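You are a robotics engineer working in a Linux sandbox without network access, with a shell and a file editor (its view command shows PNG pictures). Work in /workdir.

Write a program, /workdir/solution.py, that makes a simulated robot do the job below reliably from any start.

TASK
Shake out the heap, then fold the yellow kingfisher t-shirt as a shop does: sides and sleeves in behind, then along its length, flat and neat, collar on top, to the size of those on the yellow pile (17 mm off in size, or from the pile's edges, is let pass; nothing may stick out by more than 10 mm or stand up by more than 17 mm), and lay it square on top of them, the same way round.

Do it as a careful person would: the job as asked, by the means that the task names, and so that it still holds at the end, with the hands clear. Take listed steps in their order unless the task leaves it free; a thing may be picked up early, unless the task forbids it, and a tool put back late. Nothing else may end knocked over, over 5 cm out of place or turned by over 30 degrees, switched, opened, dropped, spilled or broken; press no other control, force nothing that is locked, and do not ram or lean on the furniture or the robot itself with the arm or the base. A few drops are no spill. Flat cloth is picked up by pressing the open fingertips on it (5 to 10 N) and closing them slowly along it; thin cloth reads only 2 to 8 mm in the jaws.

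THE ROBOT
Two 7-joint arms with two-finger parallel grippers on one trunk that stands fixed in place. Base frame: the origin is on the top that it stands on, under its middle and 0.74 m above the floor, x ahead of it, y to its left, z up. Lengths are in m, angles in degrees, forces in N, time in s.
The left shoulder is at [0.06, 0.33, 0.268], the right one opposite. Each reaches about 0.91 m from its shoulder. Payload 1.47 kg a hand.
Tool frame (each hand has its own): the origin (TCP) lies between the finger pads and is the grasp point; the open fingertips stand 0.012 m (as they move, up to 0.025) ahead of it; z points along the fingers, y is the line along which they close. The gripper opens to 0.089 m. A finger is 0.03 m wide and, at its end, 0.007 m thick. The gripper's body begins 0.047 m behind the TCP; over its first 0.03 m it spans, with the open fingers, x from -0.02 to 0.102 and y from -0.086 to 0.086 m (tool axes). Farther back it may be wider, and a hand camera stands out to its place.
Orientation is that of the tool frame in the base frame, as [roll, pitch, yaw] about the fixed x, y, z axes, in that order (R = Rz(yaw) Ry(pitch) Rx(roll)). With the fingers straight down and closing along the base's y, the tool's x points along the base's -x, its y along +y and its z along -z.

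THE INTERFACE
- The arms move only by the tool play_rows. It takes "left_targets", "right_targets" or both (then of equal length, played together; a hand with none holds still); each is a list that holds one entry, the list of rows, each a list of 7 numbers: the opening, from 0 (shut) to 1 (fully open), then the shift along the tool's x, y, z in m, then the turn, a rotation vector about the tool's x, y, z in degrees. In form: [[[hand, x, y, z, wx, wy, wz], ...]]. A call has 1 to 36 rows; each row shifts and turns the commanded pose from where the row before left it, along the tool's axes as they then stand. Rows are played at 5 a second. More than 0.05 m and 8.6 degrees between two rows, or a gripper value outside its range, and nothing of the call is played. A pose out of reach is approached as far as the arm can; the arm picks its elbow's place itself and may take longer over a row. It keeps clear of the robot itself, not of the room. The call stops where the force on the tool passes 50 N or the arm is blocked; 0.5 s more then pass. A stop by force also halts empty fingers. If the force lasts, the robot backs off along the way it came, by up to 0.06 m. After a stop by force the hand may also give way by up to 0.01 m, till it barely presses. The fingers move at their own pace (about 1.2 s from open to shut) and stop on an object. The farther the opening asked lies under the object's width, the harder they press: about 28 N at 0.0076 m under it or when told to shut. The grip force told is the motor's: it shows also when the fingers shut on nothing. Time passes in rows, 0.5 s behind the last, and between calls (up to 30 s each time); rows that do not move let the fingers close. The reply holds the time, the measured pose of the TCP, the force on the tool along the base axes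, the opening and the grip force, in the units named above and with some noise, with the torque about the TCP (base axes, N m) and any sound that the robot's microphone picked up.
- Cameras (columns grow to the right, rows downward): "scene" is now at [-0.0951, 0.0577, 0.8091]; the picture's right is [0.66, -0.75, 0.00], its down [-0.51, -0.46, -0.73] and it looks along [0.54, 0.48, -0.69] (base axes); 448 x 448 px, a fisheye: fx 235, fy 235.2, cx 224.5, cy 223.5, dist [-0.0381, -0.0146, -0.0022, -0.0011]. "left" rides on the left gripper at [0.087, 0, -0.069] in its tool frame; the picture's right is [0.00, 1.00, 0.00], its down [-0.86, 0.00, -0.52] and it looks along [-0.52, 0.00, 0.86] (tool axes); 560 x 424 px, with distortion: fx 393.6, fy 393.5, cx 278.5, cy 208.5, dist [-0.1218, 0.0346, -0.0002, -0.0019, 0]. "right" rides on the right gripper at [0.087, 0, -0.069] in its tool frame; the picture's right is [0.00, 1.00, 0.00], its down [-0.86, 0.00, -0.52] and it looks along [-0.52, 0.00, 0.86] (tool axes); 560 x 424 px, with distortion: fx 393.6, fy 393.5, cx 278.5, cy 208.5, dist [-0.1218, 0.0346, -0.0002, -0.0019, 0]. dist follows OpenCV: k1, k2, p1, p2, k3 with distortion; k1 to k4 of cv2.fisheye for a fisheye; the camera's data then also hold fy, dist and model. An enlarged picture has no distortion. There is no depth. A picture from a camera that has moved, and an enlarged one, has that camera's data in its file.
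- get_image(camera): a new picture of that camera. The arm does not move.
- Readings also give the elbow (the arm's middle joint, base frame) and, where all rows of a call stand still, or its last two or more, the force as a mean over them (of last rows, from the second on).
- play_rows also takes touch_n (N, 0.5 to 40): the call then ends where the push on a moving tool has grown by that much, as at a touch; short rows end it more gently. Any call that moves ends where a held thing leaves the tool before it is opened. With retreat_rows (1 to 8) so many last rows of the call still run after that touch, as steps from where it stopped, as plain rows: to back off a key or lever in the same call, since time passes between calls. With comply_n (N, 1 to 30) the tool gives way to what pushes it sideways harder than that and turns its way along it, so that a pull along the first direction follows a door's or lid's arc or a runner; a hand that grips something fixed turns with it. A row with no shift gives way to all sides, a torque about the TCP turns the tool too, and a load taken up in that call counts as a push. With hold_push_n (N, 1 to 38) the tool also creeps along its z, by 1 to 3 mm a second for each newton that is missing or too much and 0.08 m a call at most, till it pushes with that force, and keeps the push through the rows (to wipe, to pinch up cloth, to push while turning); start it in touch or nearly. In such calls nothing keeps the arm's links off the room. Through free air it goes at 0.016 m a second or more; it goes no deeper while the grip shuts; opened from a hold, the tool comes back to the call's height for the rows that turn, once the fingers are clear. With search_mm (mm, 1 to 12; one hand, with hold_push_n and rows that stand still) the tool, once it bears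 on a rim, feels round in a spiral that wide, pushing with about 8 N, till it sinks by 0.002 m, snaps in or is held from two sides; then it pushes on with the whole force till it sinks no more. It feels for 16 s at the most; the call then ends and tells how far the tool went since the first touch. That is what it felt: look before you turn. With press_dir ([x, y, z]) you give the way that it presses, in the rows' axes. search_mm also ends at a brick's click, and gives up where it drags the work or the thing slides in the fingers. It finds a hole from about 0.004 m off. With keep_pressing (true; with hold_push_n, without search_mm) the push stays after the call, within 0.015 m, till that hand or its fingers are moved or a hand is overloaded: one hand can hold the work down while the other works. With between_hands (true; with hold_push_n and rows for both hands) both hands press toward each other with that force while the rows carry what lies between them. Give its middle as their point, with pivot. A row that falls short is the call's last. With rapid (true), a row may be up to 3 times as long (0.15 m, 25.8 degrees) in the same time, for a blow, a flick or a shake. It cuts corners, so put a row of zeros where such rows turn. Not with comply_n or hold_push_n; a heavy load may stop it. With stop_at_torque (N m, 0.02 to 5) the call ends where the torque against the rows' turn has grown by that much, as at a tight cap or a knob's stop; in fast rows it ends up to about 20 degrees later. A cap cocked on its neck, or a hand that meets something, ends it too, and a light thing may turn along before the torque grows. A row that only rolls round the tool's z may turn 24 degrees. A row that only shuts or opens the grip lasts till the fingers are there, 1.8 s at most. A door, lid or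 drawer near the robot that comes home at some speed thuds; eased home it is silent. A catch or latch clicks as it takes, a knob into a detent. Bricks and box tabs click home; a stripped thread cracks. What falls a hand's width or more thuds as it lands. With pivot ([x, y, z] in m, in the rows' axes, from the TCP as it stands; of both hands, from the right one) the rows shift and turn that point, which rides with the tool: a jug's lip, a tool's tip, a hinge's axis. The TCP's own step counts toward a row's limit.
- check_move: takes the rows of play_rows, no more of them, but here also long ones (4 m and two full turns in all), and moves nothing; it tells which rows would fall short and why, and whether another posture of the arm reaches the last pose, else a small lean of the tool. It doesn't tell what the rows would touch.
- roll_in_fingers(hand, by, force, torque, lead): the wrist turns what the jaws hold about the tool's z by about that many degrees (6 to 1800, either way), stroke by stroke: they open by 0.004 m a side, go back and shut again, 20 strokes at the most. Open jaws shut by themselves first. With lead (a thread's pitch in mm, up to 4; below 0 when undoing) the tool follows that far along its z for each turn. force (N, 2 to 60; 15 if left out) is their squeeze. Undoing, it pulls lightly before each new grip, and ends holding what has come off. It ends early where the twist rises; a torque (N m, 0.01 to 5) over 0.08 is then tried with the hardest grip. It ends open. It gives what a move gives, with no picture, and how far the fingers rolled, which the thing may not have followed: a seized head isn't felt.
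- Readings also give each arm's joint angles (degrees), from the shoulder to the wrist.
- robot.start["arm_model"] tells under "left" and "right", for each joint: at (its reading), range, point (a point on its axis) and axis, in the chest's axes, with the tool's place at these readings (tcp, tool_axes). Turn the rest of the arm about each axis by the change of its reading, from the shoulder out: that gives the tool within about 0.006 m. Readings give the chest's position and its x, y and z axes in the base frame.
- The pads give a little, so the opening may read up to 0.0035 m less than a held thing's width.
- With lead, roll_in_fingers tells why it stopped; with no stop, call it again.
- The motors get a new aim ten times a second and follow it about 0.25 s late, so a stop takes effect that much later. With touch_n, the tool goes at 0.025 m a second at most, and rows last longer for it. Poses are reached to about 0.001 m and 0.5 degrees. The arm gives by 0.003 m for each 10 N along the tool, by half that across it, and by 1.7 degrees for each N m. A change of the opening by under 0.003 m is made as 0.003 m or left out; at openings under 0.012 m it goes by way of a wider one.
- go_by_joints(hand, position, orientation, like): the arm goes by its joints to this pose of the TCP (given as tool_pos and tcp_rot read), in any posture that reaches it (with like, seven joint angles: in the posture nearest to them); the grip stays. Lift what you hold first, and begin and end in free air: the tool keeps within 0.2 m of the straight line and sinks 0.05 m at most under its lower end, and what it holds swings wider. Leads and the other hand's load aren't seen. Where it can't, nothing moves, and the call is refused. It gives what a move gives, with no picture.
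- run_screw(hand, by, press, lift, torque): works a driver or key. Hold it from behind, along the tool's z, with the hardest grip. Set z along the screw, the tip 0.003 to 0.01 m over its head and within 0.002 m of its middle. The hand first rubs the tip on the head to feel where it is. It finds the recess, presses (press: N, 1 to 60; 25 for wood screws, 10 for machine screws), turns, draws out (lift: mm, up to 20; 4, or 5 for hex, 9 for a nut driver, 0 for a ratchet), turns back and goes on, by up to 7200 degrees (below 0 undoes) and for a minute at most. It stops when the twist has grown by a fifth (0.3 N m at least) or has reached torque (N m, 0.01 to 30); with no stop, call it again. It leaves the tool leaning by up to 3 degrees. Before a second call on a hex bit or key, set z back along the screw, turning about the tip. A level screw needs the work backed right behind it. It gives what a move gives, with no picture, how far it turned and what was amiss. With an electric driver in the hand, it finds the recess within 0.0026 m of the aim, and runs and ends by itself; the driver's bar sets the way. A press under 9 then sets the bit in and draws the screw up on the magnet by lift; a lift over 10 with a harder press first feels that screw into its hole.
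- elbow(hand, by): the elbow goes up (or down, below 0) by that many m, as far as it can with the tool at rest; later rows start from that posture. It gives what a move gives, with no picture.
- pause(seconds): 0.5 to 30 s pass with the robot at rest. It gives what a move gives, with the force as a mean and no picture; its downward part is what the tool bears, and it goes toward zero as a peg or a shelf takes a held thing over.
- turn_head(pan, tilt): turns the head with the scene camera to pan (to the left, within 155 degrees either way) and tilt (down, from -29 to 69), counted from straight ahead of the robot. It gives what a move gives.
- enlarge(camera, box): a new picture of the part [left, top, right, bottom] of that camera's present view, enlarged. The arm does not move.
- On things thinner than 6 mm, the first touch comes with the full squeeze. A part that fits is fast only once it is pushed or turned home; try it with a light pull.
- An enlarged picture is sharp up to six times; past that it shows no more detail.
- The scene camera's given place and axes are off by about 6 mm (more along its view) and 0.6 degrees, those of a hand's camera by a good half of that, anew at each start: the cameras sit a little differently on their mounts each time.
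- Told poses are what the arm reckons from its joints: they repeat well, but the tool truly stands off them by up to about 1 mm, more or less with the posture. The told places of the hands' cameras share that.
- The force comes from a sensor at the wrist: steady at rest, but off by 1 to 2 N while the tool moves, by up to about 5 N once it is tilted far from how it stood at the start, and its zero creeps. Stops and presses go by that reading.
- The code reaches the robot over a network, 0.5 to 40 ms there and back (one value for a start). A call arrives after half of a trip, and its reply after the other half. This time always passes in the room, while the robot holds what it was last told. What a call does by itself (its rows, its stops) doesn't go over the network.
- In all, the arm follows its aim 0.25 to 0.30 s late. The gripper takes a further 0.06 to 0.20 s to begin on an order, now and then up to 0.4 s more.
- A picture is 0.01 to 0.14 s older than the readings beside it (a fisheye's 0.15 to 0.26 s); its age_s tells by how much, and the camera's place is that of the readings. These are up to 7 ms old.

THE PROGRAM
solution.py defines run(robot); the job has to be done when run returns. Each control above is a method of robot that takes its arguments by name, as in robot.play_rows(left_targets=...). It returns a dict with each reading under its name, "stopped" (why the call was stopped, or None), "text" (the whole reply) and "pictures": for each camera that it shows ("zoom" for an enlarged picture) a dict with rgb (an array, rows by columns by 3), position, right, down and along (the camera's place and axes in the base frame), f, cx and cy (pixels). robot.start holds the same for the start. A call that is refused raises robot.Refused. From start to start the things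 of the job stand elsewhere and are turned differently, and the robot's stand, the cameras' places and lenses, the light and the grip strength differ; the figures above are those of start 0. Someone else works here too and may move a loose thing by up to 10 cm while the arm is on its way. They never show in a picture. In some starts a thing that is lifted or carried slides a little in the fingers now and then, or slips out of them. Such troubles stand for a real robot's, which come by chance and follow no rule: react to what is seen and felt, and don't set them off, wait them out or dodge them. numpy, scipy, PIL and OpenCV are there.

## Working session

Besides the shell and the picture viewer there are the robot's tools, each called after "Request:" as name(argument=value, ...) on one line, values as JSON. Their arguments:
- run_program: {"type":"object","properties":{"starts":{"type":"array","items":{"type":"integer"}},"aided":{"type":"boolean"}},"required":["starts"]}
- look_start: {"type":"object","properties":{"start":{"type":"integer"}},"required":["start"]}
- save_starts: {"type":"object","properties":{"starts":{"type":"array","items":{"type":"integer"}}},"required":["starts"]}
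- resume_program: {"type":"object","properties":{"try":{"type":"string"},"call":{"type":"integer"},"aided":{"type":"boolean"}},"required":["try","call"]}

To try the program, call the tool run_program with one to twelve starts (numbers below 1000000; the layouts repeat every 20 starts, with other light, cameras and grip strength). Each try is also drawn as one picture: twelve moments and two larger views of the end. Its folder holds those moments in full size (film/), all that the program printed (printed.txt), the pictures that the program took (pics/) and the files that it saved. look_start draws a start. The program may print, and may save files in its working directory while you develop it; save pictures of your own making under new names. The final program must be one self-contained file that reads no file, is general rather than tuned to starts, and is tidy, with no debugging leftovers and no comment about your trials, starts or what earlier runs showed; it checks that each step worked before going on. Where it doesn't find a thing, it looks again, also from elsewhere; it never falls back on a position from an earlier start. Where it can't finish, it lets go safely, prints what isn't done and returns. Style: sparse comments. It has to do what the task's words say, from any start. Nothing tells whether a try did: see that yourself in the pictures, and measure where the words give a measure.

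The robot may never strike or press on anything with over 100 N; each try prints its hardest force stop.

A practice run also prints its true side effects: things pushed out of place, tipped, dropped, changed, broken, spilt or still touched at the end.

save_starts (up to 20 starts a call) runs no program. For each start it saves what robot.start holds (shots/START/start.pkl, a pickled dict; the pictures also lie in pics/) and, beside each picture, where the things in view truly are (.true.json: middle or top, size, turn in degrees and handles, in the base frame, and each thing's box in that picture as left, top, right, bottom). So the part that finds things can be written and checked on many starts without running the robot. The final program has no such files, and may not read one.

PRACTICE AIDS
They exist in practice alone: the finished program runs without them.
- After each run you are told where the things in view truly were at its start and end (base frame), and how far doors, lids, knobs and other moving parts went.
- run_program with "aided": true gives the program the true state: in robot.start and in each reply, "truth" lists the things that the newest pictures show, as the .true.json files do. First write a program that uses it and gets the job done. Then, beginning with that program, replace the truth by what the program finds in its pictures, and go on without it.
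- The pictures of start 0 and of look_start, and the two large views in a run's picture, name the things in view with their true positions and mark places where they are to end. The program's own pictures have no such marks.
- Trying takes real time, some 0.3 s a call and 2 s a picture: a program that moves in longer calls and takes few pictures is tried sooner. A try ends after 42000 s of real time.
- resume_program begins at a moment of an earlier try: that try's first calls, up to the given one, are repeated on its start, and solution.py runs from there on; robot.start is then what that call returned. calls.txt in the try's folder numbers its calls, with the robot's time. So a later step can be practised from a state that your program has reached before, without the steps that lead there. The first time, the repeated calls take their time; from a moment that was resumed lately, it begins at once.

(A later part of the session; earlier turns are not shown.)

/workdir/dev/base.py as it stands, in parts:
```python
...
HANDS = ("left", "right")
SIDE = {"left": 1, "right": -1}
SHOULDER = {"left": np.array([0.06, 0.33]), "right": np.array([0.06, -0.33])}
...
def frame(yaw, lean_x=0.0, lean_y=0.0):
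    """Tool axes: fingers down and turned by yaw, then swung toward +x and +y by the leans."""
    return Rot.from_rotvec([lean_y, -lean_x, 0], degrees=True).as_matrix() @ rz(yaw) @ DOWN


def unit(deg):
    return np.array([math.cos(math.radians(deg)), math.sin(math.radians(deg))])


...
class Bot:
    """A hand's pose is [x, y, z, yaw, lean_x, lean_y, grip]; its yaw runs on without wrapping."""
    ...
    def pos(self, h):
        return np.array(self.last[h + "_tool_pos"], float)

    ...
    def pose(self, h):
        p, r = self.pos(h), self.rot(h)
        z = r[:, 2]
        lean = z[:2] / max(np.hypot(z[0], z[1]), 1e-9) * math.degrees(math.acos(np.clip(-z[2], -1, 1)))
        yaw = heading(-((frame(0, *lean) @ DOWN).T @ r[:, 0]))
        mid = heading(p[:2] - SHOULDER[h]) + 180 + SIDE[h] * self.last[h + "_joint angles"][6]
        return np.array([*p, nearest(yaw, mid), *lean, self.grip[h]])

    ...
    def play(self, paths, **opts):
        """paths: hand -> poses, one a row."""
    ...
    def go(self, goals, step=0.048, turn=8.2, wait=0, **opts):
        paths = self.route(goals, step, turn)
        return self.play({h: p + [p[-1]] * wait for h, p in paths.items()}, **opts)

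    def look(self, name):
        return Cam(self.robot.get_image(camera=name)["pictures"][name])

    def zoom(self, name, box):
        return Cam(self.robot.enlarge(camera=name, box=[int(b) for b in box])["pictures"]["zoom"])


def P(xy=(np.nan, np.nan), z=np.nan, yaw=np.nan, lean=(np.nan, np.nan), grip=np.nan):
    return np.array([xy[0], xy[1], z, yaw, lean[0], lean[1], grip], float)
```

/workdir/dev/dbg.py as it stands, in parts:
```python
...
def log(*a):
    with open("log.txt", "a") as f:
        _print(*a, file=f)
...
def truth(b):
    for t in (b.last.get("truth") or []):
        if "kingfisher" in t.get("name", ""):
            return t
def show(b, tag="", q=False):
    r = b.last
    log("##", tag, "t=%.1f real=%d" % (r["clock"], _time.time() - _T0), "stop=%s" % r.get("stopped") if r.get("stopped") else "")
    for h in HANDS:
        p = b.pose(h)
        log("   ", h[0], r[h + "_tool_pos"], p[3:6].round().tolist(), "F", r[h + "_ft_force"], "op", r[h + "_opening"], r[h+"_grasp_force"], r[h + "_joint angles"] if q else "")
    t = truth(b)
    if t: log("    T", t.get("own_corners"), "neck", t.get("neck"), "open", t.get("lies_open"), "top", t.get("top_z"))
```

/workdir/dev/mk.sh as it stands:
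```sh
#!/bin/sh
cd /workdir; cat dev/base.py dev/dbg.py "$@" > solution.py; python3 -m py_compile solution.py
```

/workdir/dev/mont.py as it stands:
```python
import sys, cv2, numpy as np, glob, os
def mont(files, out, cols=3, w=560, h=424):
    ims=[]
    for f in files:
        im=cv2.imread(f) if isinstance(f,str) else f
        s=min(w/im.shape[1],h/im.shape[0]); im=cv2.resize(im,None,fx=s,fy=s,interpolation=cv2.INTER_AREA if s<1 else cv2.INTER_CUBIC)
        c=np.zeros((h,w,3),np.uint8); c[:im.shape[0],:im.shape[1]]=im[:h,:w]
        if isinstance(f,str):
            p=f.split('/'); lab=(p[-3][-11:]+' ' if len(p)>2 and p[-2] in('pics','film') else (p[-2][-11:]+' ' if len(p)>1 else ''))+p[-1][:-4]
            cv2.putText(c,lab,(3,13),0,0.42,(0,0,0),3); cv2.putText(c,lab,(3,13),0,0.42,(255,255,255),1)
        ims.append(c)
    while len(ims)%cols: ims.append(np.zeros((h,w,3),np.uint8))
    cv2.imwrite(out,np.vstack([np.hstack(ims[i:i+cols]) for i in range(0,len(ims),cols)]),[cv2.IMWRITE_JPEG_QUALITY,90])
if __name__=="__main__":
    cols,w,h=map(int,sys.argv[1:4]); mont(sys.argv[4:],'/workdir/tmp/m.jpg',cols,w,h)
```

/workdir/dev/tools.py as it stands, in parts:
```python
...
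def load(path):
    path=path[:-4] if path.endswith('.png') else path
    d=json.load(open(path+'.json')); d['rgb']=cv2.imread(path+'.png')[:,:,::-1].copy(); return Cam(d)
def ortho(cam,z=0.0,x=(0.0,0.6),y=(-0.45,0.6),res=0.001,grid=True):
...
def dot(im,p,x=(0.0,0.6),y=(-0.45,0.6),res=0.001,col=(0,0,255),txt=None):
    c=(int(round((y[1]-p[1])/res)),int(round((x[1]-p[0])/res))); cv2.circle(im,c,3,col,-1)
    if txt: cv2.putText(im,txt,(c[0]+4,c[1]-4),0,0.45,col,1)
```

View /workdir/tmp/m.jpg

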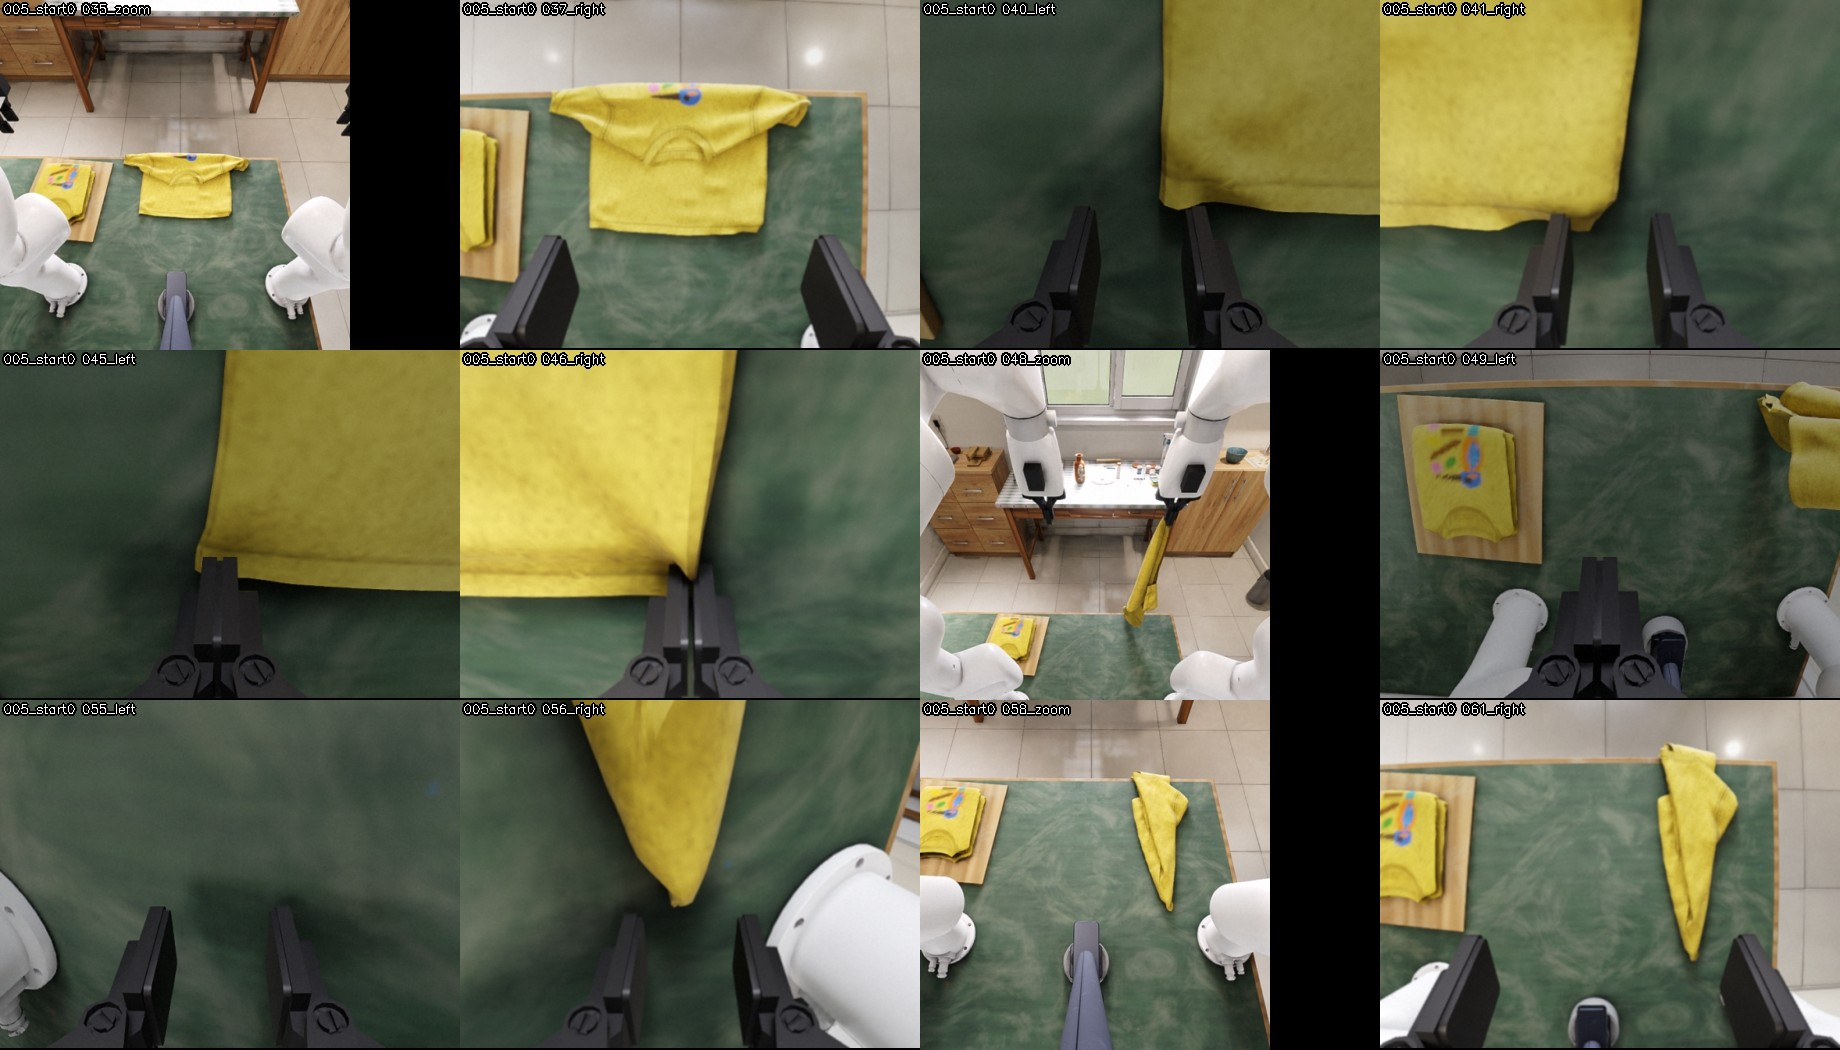

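```bash
cd /workdir; python3 - <<'EOF'
import sys; sys.path.insert(0,'/workdir/dev')
from tools import *
kw=dict(x=(0.24,0.6),y=(-0.33,0.27),res=0.0007)
a=ortho(load('runs/005_start0/pics/037_right.png'),z=0.004,**kw); b=ortho(load('runs/005_start0/pics/035_zoom.png'),z=0.004,**kw)
for im in (a,b):
  for p in [[0.292, -0.175], [0.297, 0.13], [0.523, 0.194], [0.511, -0.258],[0.421, -0.031]]: dot(im,p,**kw)
mont([a,b],'tmp/m.jpg',2,860,515)
EOF
```

```text
(no output)
```

View /workdir/tmp/m.jpg

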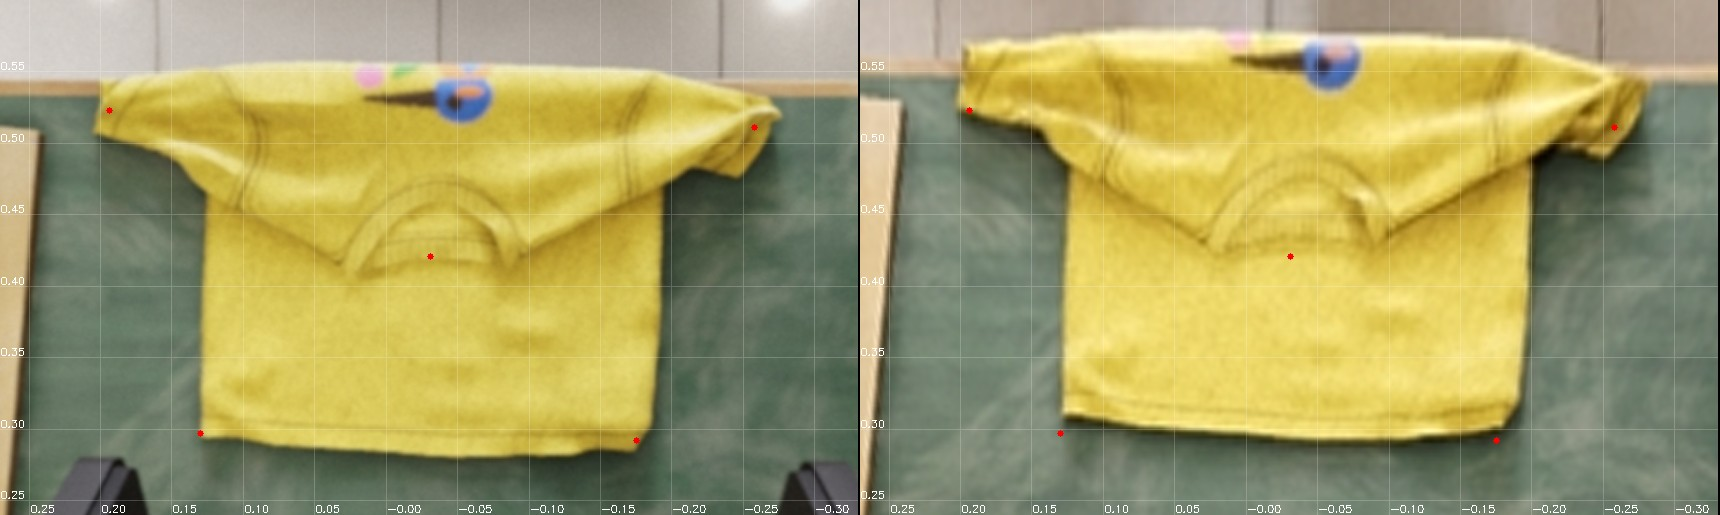

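```bash
cd /workdir; cat > dev/e3.py <<'EOF'

def shut(b, hands, **kw):
    return b.go({h: P(grip=0) for h in hands}, **kw)

def run(robot):
    b = Bot(robot); show(b, "start", True)
    t = truth(b); c = np.array(t["own_corners"])[:2, :2]; c = c[np.argsort(c[:, 1])]
    R, L = c[0] + [0.022, 0.005], c[1] + [0.015, -0.022]
    b.go({"right": [P(R, 0.15, 90, (0, 0), 0.4), P(z=0.045)], "left": [P(L, 0.15, 180, (0, 0), 0.4), P(z=0.045)]}); show(b, "above", True)
    b.go({h: P(z=0.0255) for h in HANDS}, step=0.008); show(b, "pressed")
    b.look("left"); b.look("right")
    shut(b, HANDS); show(b, "shut")
    b.look("left"); b.look("right")
    w = (L[1] - R[1]) / 2 + 0.01
    b.go({h: [P(z=0.1), P([0.45, -0.03 + SIDE[h] * w], 0.52, lean=(10, 0))] for h in HANDS}); show(b, "lifted")
    b.zoom("scene", [144, 34, 304, 194])
    b.go({h: [P([0.62, -0.03 + SIDE[h] * w], 0.42, lean=(25, 0)), P([0.62, -0.03 + SIDE[h] * w], 0.2, lean=(10, 0)), P([0.5, -0.03 + SIDE[h] * w], 0.07, lean=(0, 0))] for h in HANDS}); show(b, "edge")
    b.go({"left": P([0.125, -0.03 + w], 0.04, lean=(0, 20)), "right": P([0.125, -0.03 - w], 0.04, lean=(0, -30))}); show(b, "dragged", True)
    b.go({h: P(grip=0.4) for h in HANDS})
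    b.look("left"); b.look("right")
    b.go({h: [P(z=0.15), P([0.42, 0.45 * SIDE[h]], 0.3, lean=(0, 0))] for h in HANDS}); show(b, "off")
    b.zoom("scene", [124, 134, 334, 344])
    b.go({"right": P([0.25, -0.03], 0.52, 180, (31, 0), 1)}); b.look("right"); show(b, "look", True)
EOF
dev/mk.sh dev/e3.py
```

```text
(no output)
```

Request:
resume_program(try="runs/004_start0", call=27, aided=true)

```text
start 0: the program ran to its end; ended at 66 s after 18 calls; force stops 0; side effects: none; picture: runs/006_start0/film.png
truly, at the start (base frame, m): yellow kingfisher t-shirt middle [0.281, 0.093, 0.032], its own corners (two of the hem, then the upper outer ends) [[0.285, 0.014, 0.001], [0.276, 0.086, 0.001], [0.379, 0.142, 0.001], [0.204, 0.038, 0.001]], the middle of its top edge [0.303, 0.177, 0.005], 21% lying open; folded yellow t-shirt middle [0.368, 0.393, 0.043], turned 86.0 degrees; folded yellow t-shirt middle [0.358, 0.394, 0.022], turned 84.0 degrees; shirt ware board middle [0.363, 0.389, 0.006], turned 85.0 degrees
truly, at the end (base frame, m): yellow kingfisher t-shirt middle [0.316, -0.032, 0.005], its own corners (two of the hem, then the upper outer ends) [[0.103, -0.167, 0.001], [0.106, 0.135, 0.002], [0.454, 0.143, 0.004], [0.414, -0.211, 0.006]], the middle of its top edge [0.506, -0.045, 0.002], 89% lying open; folded yellow t-shirt middle [0.358, 0.394, 0.022], turned 84.0 degrees; shirt ware board middle [0.363, 0.389, 0.006], turned 85.0 degrees; folded yellow t-shirt middle [0.368, 0.393, 0.043], turned 86.0 degrees
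```

```bash
cd /workdir; cut -c1-150 runs/006_start0/log.txt; python3 dev/mont.py 3 560 424 $(ls runs/006_start0/pics/*.png | grep -v 000_ | tail -9)
```

```text
## start t=41.7 real=0 
    l [0.4215, 0.4497, 0.3001] [270.0, -0.0, 0.0] F [-0.1, -0.2, 0.2] op 0.0357 0.1 [-55.3, -22.8, 31.0, 124.0, 11.8, 76.0, 61.3]
    r [0.4204, -0.4499, 0.2993] [90.0, 0.0, 0.0] F [-0.2, 0.0, 0.0] op 0.0354 0.1 [-51.8, -22.3, 28.0, 124.4, 10.7, 75.7, 61.7]
    T [[0.292, -0.175, 0.002], [0.297, 0.13, 0.002], [0.523, 0.194, 0.009], [0.511, -0.258, 0.006]] neck [0.421, -0.031, 0.006] open 0.64 top 0.028
## above t=45.4 real=4 
    l [0.3103, 0.1076, 0.0458] [180.0, -0.0, 0.0] F [0.0, 0.3, 0.2] op 0.0357 0.1 [-29.0, -10.3, 74.2, 155.8, 20.9, 28.8, 26.4]
    r [0.3135, -0.1703, 0.0443] [90.0, -0.0, -0.0] F [0.2, -0.4, 0.2] op 0.0354 0.0 [-37.2, -30.2, 78.8, 159.6, 51.4, 39.2, 85.6]
    T [[0.292, -0.175, 0.002], [0.297, 0.13, 0.002], [0.523, 0.194, 0.009], [0.511, -0.258, 0.006]] neck [0.421, -0.031, 0.006] open 0.64 top 0.028
## pressed t=46.5 real=10 
    l [0.3118, 0.1067, 0.0264] [180.0, -0.0, -0.0] F [-1.7, 0.3, 6.5] op 0.036 0.7 
    r [0.3147, -0.1698, 0.0268] [90.0, 0.0, -0.0] F [-1.0, -0.6, 4.8] op 0.0354 0.1 
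    T [[0.296, -0.177, 0.001], [0.298, 0.129, 0.001], [0.523, 0.194, 0.009], [0.511, -0.258, 0.006]] neck [0.421, -0.031, 0.006] open 0.64 top 0.028
## shut t=52.1 real=66 
    l [0.3129, 0.106, 0.0271] [180.0, -0.0, -0.0] F [-1.3, 0.0, 9.7] op 0.0051 6.2 
    r [0.3154, -0.1691, 0.0272] [90.0, 0.0, 0.0] F [-0.3, 0.9, 4.9] op 0.0051 5.0 
    T [[0.313, -0.176, 0.001], [0.299, 0.114, 0.001], [0.523, 0.194, 0.01], [0.504, -0.257, 0.007]] neck [0.417, -0.028, 0.006] open 0.61 top 0.028
## lifted t=55.4 real=96 
    l [0.449, 0.1193, 0.5184] [180.0, 10.0, 0.0] F [-0.1, -3.2, 0.0] op 0.0048 5.4 
    r [0.4502, -0.1757, 0.5194] [90.0, 10.0, -0.0] F [-0.7, 2.7, 0.0] op 0.0048 3.8 
    T [[0.453, -0.182, 0.492], [0.443, 0.128, 0.483], [0.461, 0.139, 0.185], [0.467, -0.227, 0.203]] neck [0.49, -0.018, 0.115] open 0.17 top 0.509
## edge t=58.7 real=124 
    l [0.501, 0.1193, 0.0704] [180.0, 0.0, 0.0] F [-0.2, -3.8, 0.2] op 0.0051 5.5 
    r [0.5016, -0.1794, 0.0698] [90.0, 0.0, 0.0] F [-0.4, 3.4, -0.2] op 0.0048 5.0 
    T [[0.499, -0.186, 0.041], [0.49, 0.128, 0.037], [0.504, 0.156, -0.252], [0.499, -0.208, -0.226]] neck [0.52, -0.035, -0.318] open 0.19 top 0.058
## dragged t=61.6 real=147 
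    l [0.1233, 0.1137, 0.0418] [180.0, -1.0, 19.0] F [0.0, -7.5, -0.1] op 0.0037 27.9 [10.2, -25.5, 73.0, 160.1, 26.6, 51.6, 56.0]
    r [0.1236, -0.1747, 0.0416] [90.0, 0.0, -29.0] F [0.5, 6.1, 0.3] op 0.0048 4.7 [9.1, -32.3, 76.0, 163.3, 27.0, 60.5, 143.3]
    T [[0.121, -0.193, 0.017], [0.112, 0.133, 0.014], [0.453, 0.143, 0.003], [0.419, -0.211, 0.006]] neck [0.506, -0.044, 0.003] open 0.87 top 0.034
## off t=64.7 real=170 
    l [0.1235, 0.1192, 0.0751] [180.0, -0.0, 20.0] F [-0.1, -0.2, -0.1] op 0.0357 0.1 
    r [0.1234, -0.1709, 0.0427] [90.0, 0.0, -29.0] F [0.5, -0.6, 0.4] op 0.0357 0.1 
    T [[0.104, -0.167, 0.002], [0.106, 0.135, 0.002], [0.454, 0.143, 0.004], [0.414, -0.211, 0.006]] neck [0.506, -0.045, 0.002] open 0.89 top 0.032
## look t=65.9 real=177 
    l [0.1234, 0.1191, 0.0752] [180.0, -0.0, 20.0] F [-0.3, -0.3, 0.1] op 0.0357 0.0 [17.8, -33.2, 63.6, 159.2, 27.0, 61.3, 53.5]
    r [0.1323, -0.1604, 0.0765] [97.0, 2.0, -27.0] F [0.1, -0.4, 0.2] op 0.0428 0.1 [12.9, -43.8, 70.1, 161.1, 30.0, 69.1, 131.2]
    T [[0.103, -0.167, 0.001], [0.106, 0.135, 0.002], [0.454, 0.143, 0.004], [0.414, -0.211, 0.006]] neck [0.506, -0.045, 0.002] open 0.89 top 0.032
```

View /workdir/tmp/m.jpg

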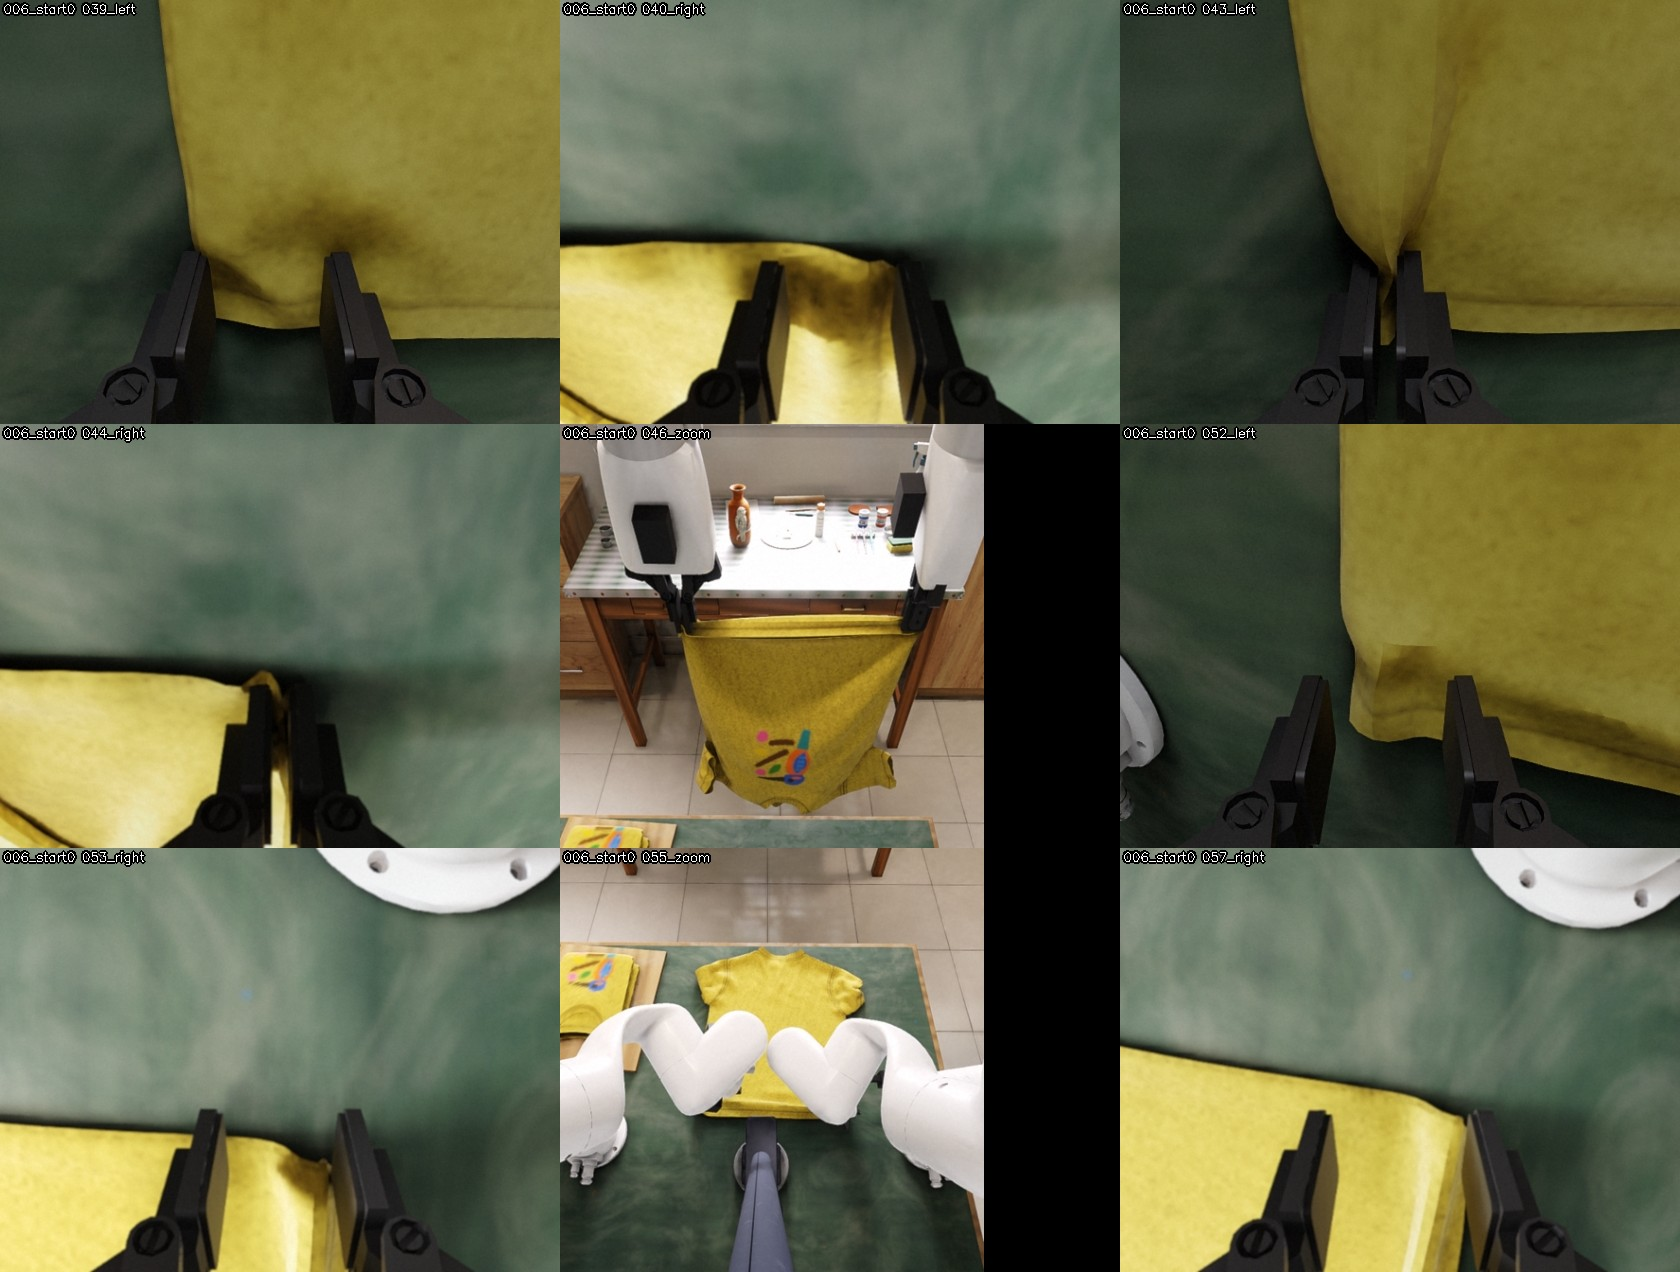

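```bash
cd /workdir; tail -20 runs/006_start0/calls.txt | tr '\n' ';'; echo; sed -n 1,27p runs/004_start2/calls.txt | tr '\n' ';'; echo; grep -A3 -E "## (pressed|shut)" runs/004_start2/printed.txt runs/004_start1/printed.txt | cut -c1-140 | grep -v " T "; cat dev/base.py | sed -n 1,32p
```

```text
26 41.7 s play_rows;27 41.7 s enlarge;28 45.4 s play_rows;29 46.5 s play_rows;30 46.5 s get_image;31 46.5 s get_image;32 52.1 s play_rows;33 52.1 s get_image;34 52.1 s get_image;35 55.4 s play_rows;36 55.4 s enlarge;37 58.7 s play_rows;38 61.6 s play_rows;39 64.0 s play_rows;40 64.0 s get_image;41 64.0 s get_image;42 64.7 s play_rows;43 64.7 s enlarge;44 65.9 s play_rows;45 65.9 s get_image;
1 1.3 s turn_head;2 4.8 s go_by_joints;3 8.0 s go_by_joints;4 8.0 s enlarge;5 10.9 s play_rows;6 12.3 s play_rows;7 12.3 s get_image;8 12.3 s get_image;9 13.3 s play_rows;10 21.1 s play_rows;11 21.2 s get_image;12 21.2 s get_image;13 25.2 s play_rows;14 25.2 s enlarge;15 26.0 s play_rows;16 26.8 s play_rows;17 26.8 s enlarge;18 26.9 s get_image;19 31.7 s play_rows;20 31.7 s enlarge;21 33.7 s play_rows;22 33.7 s enlarge;23 35.5 s play_rows;24 38.9 s play_rows;25 38.9 s enlarge;
runs/004_start2/printed.txt:## pressed t=13.3 real=20 
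runs/004_start2/printed.txt-    l [0.3771, 0.1476, 0.0274] [225.0, 0.0, 0.0] F [-1.6, 1.0, 9.9] op 0.0316 1.5 
runs/004_start2/printed.txt-    r [0.1954, 0.0292, 0.0281] [136.0, 0.0, 0.0] F [1.3, 0.0, 7.9] op 0.0316 0.8 
runs/004_start2/printed.txt:## shut t=21.1 real=119 
runs/004_start2/printed.txt-    l [0.3781, 0.1475, 0.0277] [225.0, 0.0, -0.0] F [-1.5, 0.3, 8.5] op 0.0082 3.4 
runs/004_start2/printed.txt-    r [0.1948, 0.03, 0.0284] [135.0, 0.0, 0.0] F [0.9, 1.2, 8.3] op 0.002 27.8 
--
runs/004_start1/printed.txt:## shut t=24.6 real=161 
runs/004_start1/printed.txt-    l [0.3882, 0.1498, 0.0285] [225.0, -0.0, 0.0] F [-0.3, 1.9, 7.2] op 0.0024 27.8 
runs/004_start1/printed.txt-    r [0.2044, 0.0333, 0.028] [135.0, -0.0, 0.0] F [0.2, 0.4, 6.1] op 0.0056 4.5 
import math
import numpy as np
import cv2
from scipy.spatial.transform import Rotation as Rot, Slerp

HANDS = ("left", "right")
SIDE = {"left": 1, "right": -1}
SHOULDER = {"left": np.array([0.06, 0.33]), "right": np.array([0.06, -0.33])}
DOWN = np.diag([-1.0, 1.0, -1.0])


def rz(deg):
    return Rot.from_euler("z", deg, degrees=True).as_matrix()


def about(axis, deg):
    axis = np.asarray(axis, float)
    return Rot.from_rotvec(axis / np.linalg.norm(axis) * math.radians(deg)).as_matrix()


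def frame(yaw, lean_x=0.0, lean_y=0.0):
    """Tool axes: fingers down and turned by yaw, then swung toward +x and +y by the leans."""
    return Rot.from_rotvec([lean_y, -lean_x, 0], degrees=True).as_matrix() @ rz(yaw) @ DOWN


def unit(deg):
    return np.array([math.cos(math.radians(deg)), math.sin(math.radians(deg))])


def heading(v):
    return math.degrees(math.atan2(v[1], v[0]))
```

```bash
cd /workdir
cat > dev/e4.py <<'EOF'

def run(robot):
    b = Bot(robot); show(b, "start", True)
    r = b.go({"left": [P([0.2, 0.2], 0.2, lean=(0, 0)), P([0.42, 0.45], 0.3)], "right": [P([0.2, -0.22], 0.2, lean=(0, 0)), P([0.42, -0.45], 0.3, 180)]}); show(b, "off", True)
    log(r["text"][:300])
    b.zoom("scene", [124, 134, 334, 344])
    b.go({"right": P([0.26, -0.03], 0.52, 180, (31, 0), 1)}); b.look("right"); show(b, "look", True)
    b.go({"right": P([0.36, -0.03], 0.3, 180, (31, 0), 1)}); b.look("right"); show(b, "look", True)
    b.go({"right": P([0.30, -0.45], 0.10, 180, (0, 0), 0.4)}); show(b, "side", True)
    for yaw in (180, 90):
        b.go({"left": P([0.3, 0.62], 0.06, 360 - yaw, (0, 0), 0.4)}); show(b, "side", True)
        for r_ in (0.26, 0.23, 0.21, 0.19, 0.17, 0.15):
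            r = b.go({"left": P(SHOULDER["left"] + r_ * unit(70), 0.035)}); log("r", r_, yaw, r["stopped"], b.pose("left").round(3), b.last["left_joint angles"], r["text"][:160] if "short" in r["text"] else "")
    b.go({"left": P([0.42, 0.5], 0.3, 180)}); show(b, "end", True)
EOF
dev/mk.sh dev/e4.py
```

```text
(no output)
```

Request:
resume_program(try="runs/006_start0", call=45, aided=true)

```text
start 0: the program ran to its end; ended at 112 s after 22 calls; force stops 0; side effects: ts pile was pushed out of place; pressed on wally- with the arm or base; picture: runs/007_start0/film.png
truly, at the start (base frame, m): yellow kingfisher t-shirt middle [0.281, 0.093, 0.032], its own corners (two of the hem, then the upper outer ends) [[0.285, 0.014, 0.001], [0.276, 0.086, 0.001], [0.379, 0.142, 0.001], [0.204, 0.038, 0.001]], the middle of its top edge [0.303, 0.177, 0.005], 21% lying open; folded yellow t-shirt middle [0.368, 0.393, 0.043], turned 86.0 degrees; folded yellow t-shirt middle [0.358, 0.394, 0.022], turned 84.0 degrees; shirt ware board middle [0.363, 0.389, 0.006], turned 85.0 degrees
truly, at the end (base frame, m): yellow kingfisher t-shirt middle [0.316, -0.032, 0.005], its own corners (two of the hem, then the upper outer ends) [[0.103, -0.167, 0.001], [0.106, 0.135, 0.002], [0.454, 0.143, 0.004], [0.414, -0.211, 0.006]], the middle of its top edge [0.506, -0.045, 0.002], 89% lying open; folded yellow t-shirt middle [0.385, 0.456, 0.043], turned 85.0 degrees; folded yellow t-shirt middle [0.358, 0.396, 0.022], turned 83.0 degrees; shirt ware board middle [0.363, 0.389, 0.006], turned 85.0 degrees
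```

```bash
cd /workdir; grep -v "^    T" runs/007_start0/log.txt | cut -c1-260 | grep -v "^    r \[0.[23]"; python3 - <<'EOF'
import sys; sys.path.insert(0,'/workdir/dev')
from tools import *
kw=dict(x=(0.06,0.58),y=(-0.33,0.27),res=0.0007)
fs=sorted(glob.glob('runs/007_start0/pics/*_right.png'))
a=ortho(load(fs[-2]),z=0.004,**kw); b=ortho(load(fs[-1]),z=0.004,**kw)
mont([a,b],'tmp/m.jpg',2,860,745)
EOF
```

```text
## start t=65.9 real=204 
    l [0.1233, 0.1187, 0.075] [180.0, -0.0, 20.0] F [-0.3, -0.3, 0.1] op 0.0357 0.0 [17.8, -33.2, 63.6, 159.2, 27.0, 61.3, 53.5]
    r [0.1323, -0.1606, 0.0766] [97.0, 2.0, -27.0] F [0.1, -0.4, 0.2] op 0.0428 0.2 [12.9, -43.8, 70.1, 161.1, 30.0, 69.1, 131.2]
## off t=68.5 real=206 stop=stopped in row 4 (right hand): the arm was blocked (upper arm on something outside); the commanded pose is now the measured one
    l [0.1599, 0.1571, 0.1343] [180.0, -0.0, 10.0] F [-0.3, -0.1, 0.4] op 0.0357 0.0 [26.9, -53.7, 39.0, 166.4, 25.7, 70.9, 39.3]
    r [0.1633, -0.1873, 0.1328] [97.0, 1.0, -14.0] F [-0.1, -0.2, 0.3] op 0.0428 0.1 [24.2, -58.9, 40.7, 168.4, 24.4, 75.3, 119.6]
clock: 68.5
left_tool_pos: [0.1599, 0.1571, 0.1343]
left_tcp_rot: [-170.0, 0.1, -0.2]
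left_ft_force: [-0.3, -0.1, 0.4]
left_wrist_torque: [0.0, -0.04, 0.0]
left_opening: 0.0357
left_grasp_force: 0.0
left_joint angles: [26.9, -53.7, 39.0, 166.4, 25.7, 70.9, 39.3]
left_elbow: [-0.144, 0.396, 0.4741]
r
## look t=71.8 real=209 
    l [0.1599, 0.157, 0.1344] [180.0, -0.0, 10.0] F [-0.3, 0.0, 0.3] op 0.0357 0.0 [26.9, -53.7, 39.0, 166.4, 25.7, 70.9, 39.3]
## look t=74.3 real=212 
    l [0.1599, 0.157, 0.1344] [180.0, -0.0, 10.0] F [-0.3, 0.0, 0.3] op 0.0357 0.0 [26.9, -53.7, 39.0, 166.4, 25.7, 70.9, 39.3]
## side t=76.8 real=214 
    l [0.1599, 0.157, 0.1343] [180.0, -0.0, 10.0] F [-0.3, 0.0, 0.3] op 0.0357 0.0 [26.9, -53.8, 39.0, 166.4, 25.7, 70.9, 39.3]
## side t=80.5 real=217 
    l [0.3003, 0.6198, 0.0594] [180.0, -0.0, -0.0] F [-0.4, -0.2, 0.1] op 0.0357 0.0 [41.8, -81.3, -85.3, 140.5, -80.7, 86.4, 2.2]
r 0.26 180 stopped in row 4 (left hand): the arm was blocked (upper arm on something outside); the commanded pose is now the measured one [2.32000e-01 5.88000e-01 4.30000e-02 1.77301e+02 3.19000e-01 3.85000e-01
 4.00000e-01] [23.8, -83.2, -85.9, 154.3, -83.8, 85.3, -4.7] 
r 0.23 180 stopped in row 2 (left hand): the arm was blocked (upper arm on something outside); the commanded pose is now the measured one [2.36000e-01 5.82000e-01 4.20000e-02 1.76801e+02 3.16000e-01 2.83000e-01
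 4.00000e-01] [24.4, -82.7, -86.1, 154.8, -83.7, 84.7, -4.0] 
r 0.21 180 stopped in row 2 (left hand): the arm was blocked (upper arm on something outside); the commanded pose is now the measured one [2.36000e-01 5.73000e-01 4.00000e-02 1.76301e+02 3.12000e-01 1.80000e-01
 4.00000e-01] [24.2, -82.1, -86.3, 156.0, -83.6, 84.0, -3.5] 
r 0.19 180 stopped in row 2 (left hand): the arm was blocked (upper arm on something outside); the commanded pose is now the measured one [2.360e-01 5.640e-01 3.900e-02 1.758e+02 7.000e-03 1.000e-01 4.000e-01] [24.2, -81.4, -86.3, 157.3, -83.3, 83.6, -2.9] 
r 0.17 180 stopped in row 2 (left hand): the arm was blocked (upper arm on something outside); the commanded pose is now the measured one [ 2.370e-01  5.530e-01  3.800e-02  1.751e+02 -1.000e-01  9.000e-03
  4.000e-01] [24.0, -80.8, -86.2, 158.7, -83.1, 82.9, -2.3] 
r 0.15 180 stopped in row 2 (left hand): the arm was blocked (upper arm on something outside); the commanded pose is now the measured one [ 2.38e-01  5.47e-01  3.80e-02  1.75e+02  9.10e-02 -1.08e-01  4.00e-01] [23.8, -80.2, -85.9, 159.6, -82.7, 82.2, -1.9] 
## side t=95.5 real=229 
    l [0.3004, 0.6206, 0.0594] [270.0, -0.0, -0.0] F [-0.5, -0.3, 0.1] op 0.0357 0.0 [41.1, -71.9, -87.3, 140.8, -76.1, 77.8, 90.7]
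r 0.26 90 stopped in row 4 (left hand): the arm was blocked (forearm on something outside); the commanded pose is now the measured one [2.20000e-01 6.09000e-01 4.90000e-02 2.70898e+02 7.95000e-01 3.13000e-01
 4.00000e-01] [20.1, -67.6, -86.0, 152.7, -76.1, 71.2, 82.3] 
r 0.23 90 stopped in row 2 (left hand): the arm was blocked (forearm on something outside); the commanded pose is now the measured one [2.20000e-01 6.08000e-01 5.00000e-02 2.70397e+02 7.97000e-01 4.06000e-01
 4.00000e-01] [19.3, -61.2, -85.9, 153.3, -73.0, 65.5, 80.5] 
r 0.21 90 stopped in row 2 (left hand): the arm was blocked (forearm on something outside); the commanded pose is now the measured one [2.16000e-01 6.05000e-01 5.00000e-02 2.70094e+02 8.99000e-01 8.02000e-01
 4.00000e-01] [17.3, -57.6, -85.3, 154.7, -71.6, 62.0, 79.1] 
r 0.19 90 stopped in row 2 (left hand): the arm was blocked (forearm on something outside); the commanded pose is now the measured one [2.1100e-01 6.0500e-01 5.2000e-02 2.6999e+02 1.0000e+00 1.2000e+00
 4.0000e-01] [14.9, -54.1, -84.4, 155.6, -69.8, 58.7, 77.1] 
r 0.17 90 stopped in row 2 (left hand): the arm was blocked (forearm on something outside); the commanded pose is now the measured one [2.05000e-01 5.97000e-01 5.20000e-02 2.69289e+02 1.01600e+00 1.28800e+00
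 4.00000e-01] [11.4, -50.7, -82.3, 157.9, -67.6, 55.5, 74.9] 
r 0.15 90 stopped in row 1 (left hand): the arm was blocked (forearm on something outside); the commanded pose is now the measured one [2.03000e-01 6.04000e-01 5.40000e-02 2.69587e+02 8.13000e-01 1.79400e+00
 4.00000e-01] [12.0, -52.4, -82.7, 156.9, -68.9, 57.4, 75.4] 
## end t=112.1 real=243 
    l [0.4203, 0.5022, 0.3032] [180.0, 1.0, 2.0] F [-0.4, -0.3, -0.2] op 0.0357 0.0 [60.3, -49.9, -58.6, 119.0, -42.7, 91.1, 12.0]
```

View /workdir/tmp/m.jpg

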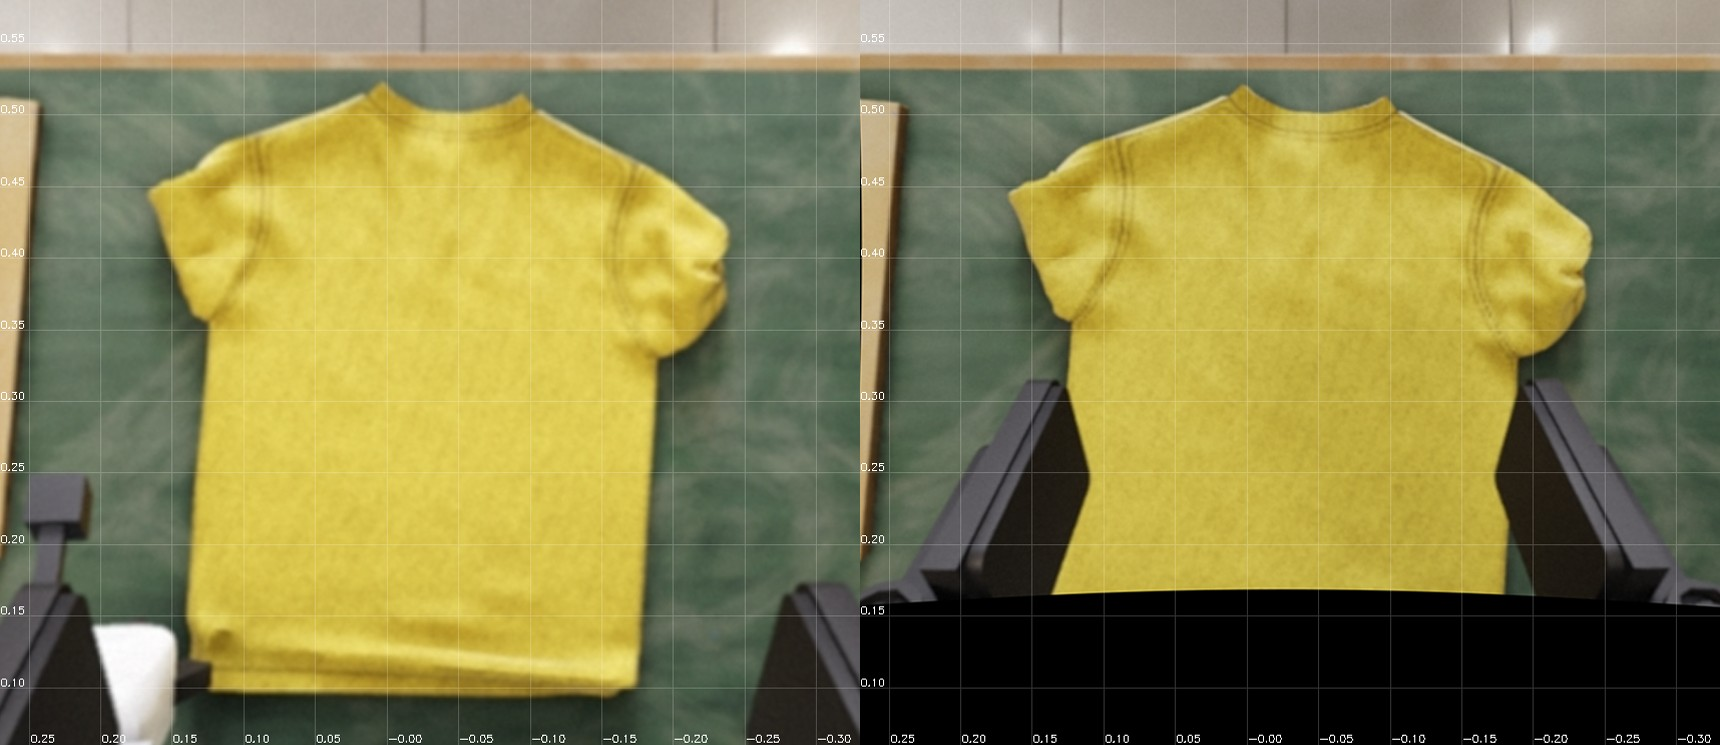

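```bash
cd /workdir
sed -i 's/r\[h + "_joint angles"\] if q else ""/"elb", r[h+"_elbow"][0], r[h + "_joint angles"] if q else ""/' dev/dbg.py
cat > dev/e5.py <<'EOF'

O, A = np.array([0.098, -0.0155]), -4.1
U, V = unit(A), unit(A + 90)
def S(u, v): return O + u * U + v * V

def pinch(b, spots, g=0.4):
    """spots: hand -> (centre, yaw, shift while closing)"""
    b.go({h: [P(c, 0.12, yaw, (0, 0), g), P(z=0.045)] for h, (c, yaw, d) in spots.items()}); show(b, "above", True)
    b.go({h: P(c, z=0.0255) for h, (c, yaw, d) in spots.items()}, step=0.008); show(b, "pressed")
    n = 8
    b.play({h: [np.r_[b.pose(h)[:2] + d * t, b.pose(h)[2] + 0.00001 * t, b.pose(h)[3:6], g * (1 - t)] for t in np.r_[np.arange(1, n + 1) / n, 1]] for h, (c, yaw, d) in spots.items()}); show(b, "shut")

def away(b):
    b.go({h: [P(z=0.14), P([0.36, 0.12 * SIDE[h]], 0.25, lean=(0, 0)), P([0.42, 0.40 * SIDE[h]], 0.3, 180)] for h in HANDS}); show(b, "away", True)

def run(robot):
    b = Bot(robot); show(b, "start", True)
    b.go({"left": [P([0.22, 0.10], 0.09, lean=(0, 5)), P([0.33, 0.15], 0.15, lean=(0, 0))], "right": [P([0.22, -0.14], 0.09, lean=(0, -8)), P([0.36, -0.2], 0.15, 180, lean=(0, 0))]}); show(b, "off", True)
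    F = 0.0945
    # right side, closing across
    s = -1
    b.go({"left": P([0.25, -0.05], 0.15), "right": P([0.45, -0.25], 0.15)})
    pinch(b, {"left": (S(0.03, s * 0.139), 180 + A, -s * V * 0.0155), "right": (S(0.33, s * 0.177), 180 + A, -s * V * 0.0155)}, 0.35)
    b.look("left"); b.look("right")
    paths = {}
    for h, u, m in (("left", 0.03, 0.1235), ("right", 0.33, 0.1615)):
        r = m - F
        rows = []
        for t in np.arange(1, 11) / 10:
            a = math.pi * t; lean = 40 * t
            tip = np.r_[S(u, s * (F + r * math.cos(a) - 0.003 * t)), 0.003 + 0.9 * r * math.sin(a) + 0.022 * min(1, 2 * t)]
            ln = s * V * lean
            p = tip - 0.025 * frame(180, *ln)[:, 2]
            rows.append(np.r_[p, 180 + A, ln, 0])
        paths[h] = rows
    b.play(paths); show(b, "folded")
    b.look("left"); b.look("right")
    b.go({h: P(b.pos(h)[:2] - s * V * 0.002, grip=0.4) for h in HANDS}, wait=2); show(b, "opened")
    b.look("left"); b.look("right")
    b.go({h: P(b.pos(h)[:2] - s * V * 0.05, b.pos(h)[2] + 0.02) for h in HANDS}, step=0.015)
    b.look("left"); b.look("right")
    b.go({"left": [P(z=0.14, lean=(0, 0)), P([0.3, 0.1], 0.2), P([0.42, 0.42], 0.3)], "right": [P(z=0.14, lean=(0, 0)), P([0.42, -0.2], 0.2), P([0.26, -0.03], 0.52, 180, (31, 0), 1)]}); show(b, "look", True)
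    b.look("right")
    # left side, closing along
    s = 1
    b.go({"right": P([0.25, 0.0], 0.2, 270, (0, 0)), "left": P([0.45, 0.25], 0.2, 270)})
    pinch(b, {"right": (S(0.035, s * 0.146), 270 + A, U * 0.0155), "left": (S(0.335, s * 0.178), 270 + A, -U * 0.0155)}, 0.35)
    b.look("left"); b.look("right")
    paths = {}
    for h, u, m in (("right", 0.05, 0.146), ("left", 0.32, 0.178)):
        r = m - F
        rows = []
        for t in np.arange(1, 11) / 10:
            a = math.pi * t; lean = 60 * t
            tip = np.r_[S(u, s * (F + r * math.cos(a) + 0.01 * t)), 0.003 + 0.9 * r * math.sin(a) + 0.028 * min(1, 2 * t)]
            ln = s * V * lean
            p = tip - 0.025 * frame(180, *ln)[:, 2]
            rows.append(np.r_[p, 270 + A, ln, 0])
        paths[h] = rows
    b.play(paths); show(b, "folded", True)
    b.look("left"); b.look("right")
    b.go({h: P(b.pos(h)[:2] - s * V * 0.002, grip=0.4) for h in HANDS}, wait=2); show(b, "opened")
    b.go({h: P(b.pos(h)[:2] - s * V * 0.05, b.pos(h)[2] + 0.02) for h in HANDS}, step=0.015)
    b.look("left"); b.look("right")
    b.go({"left": [P(z=0.14, lean=(0, 0)), P([0.42, 0.25], 0.2), P([0.42, 0.42], 0.3, 180)], "right": [P(z=0.14, lean=(0, 0)), P([0.25, -0.03], 0.2), P([0.26, -0.03], 0.52, 180, (31, 0), 1)]}); show(b, "look", True)
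    b.look("right")
EOF
dev/mk.sh dev/e5.py
```

```text
(no output)
```

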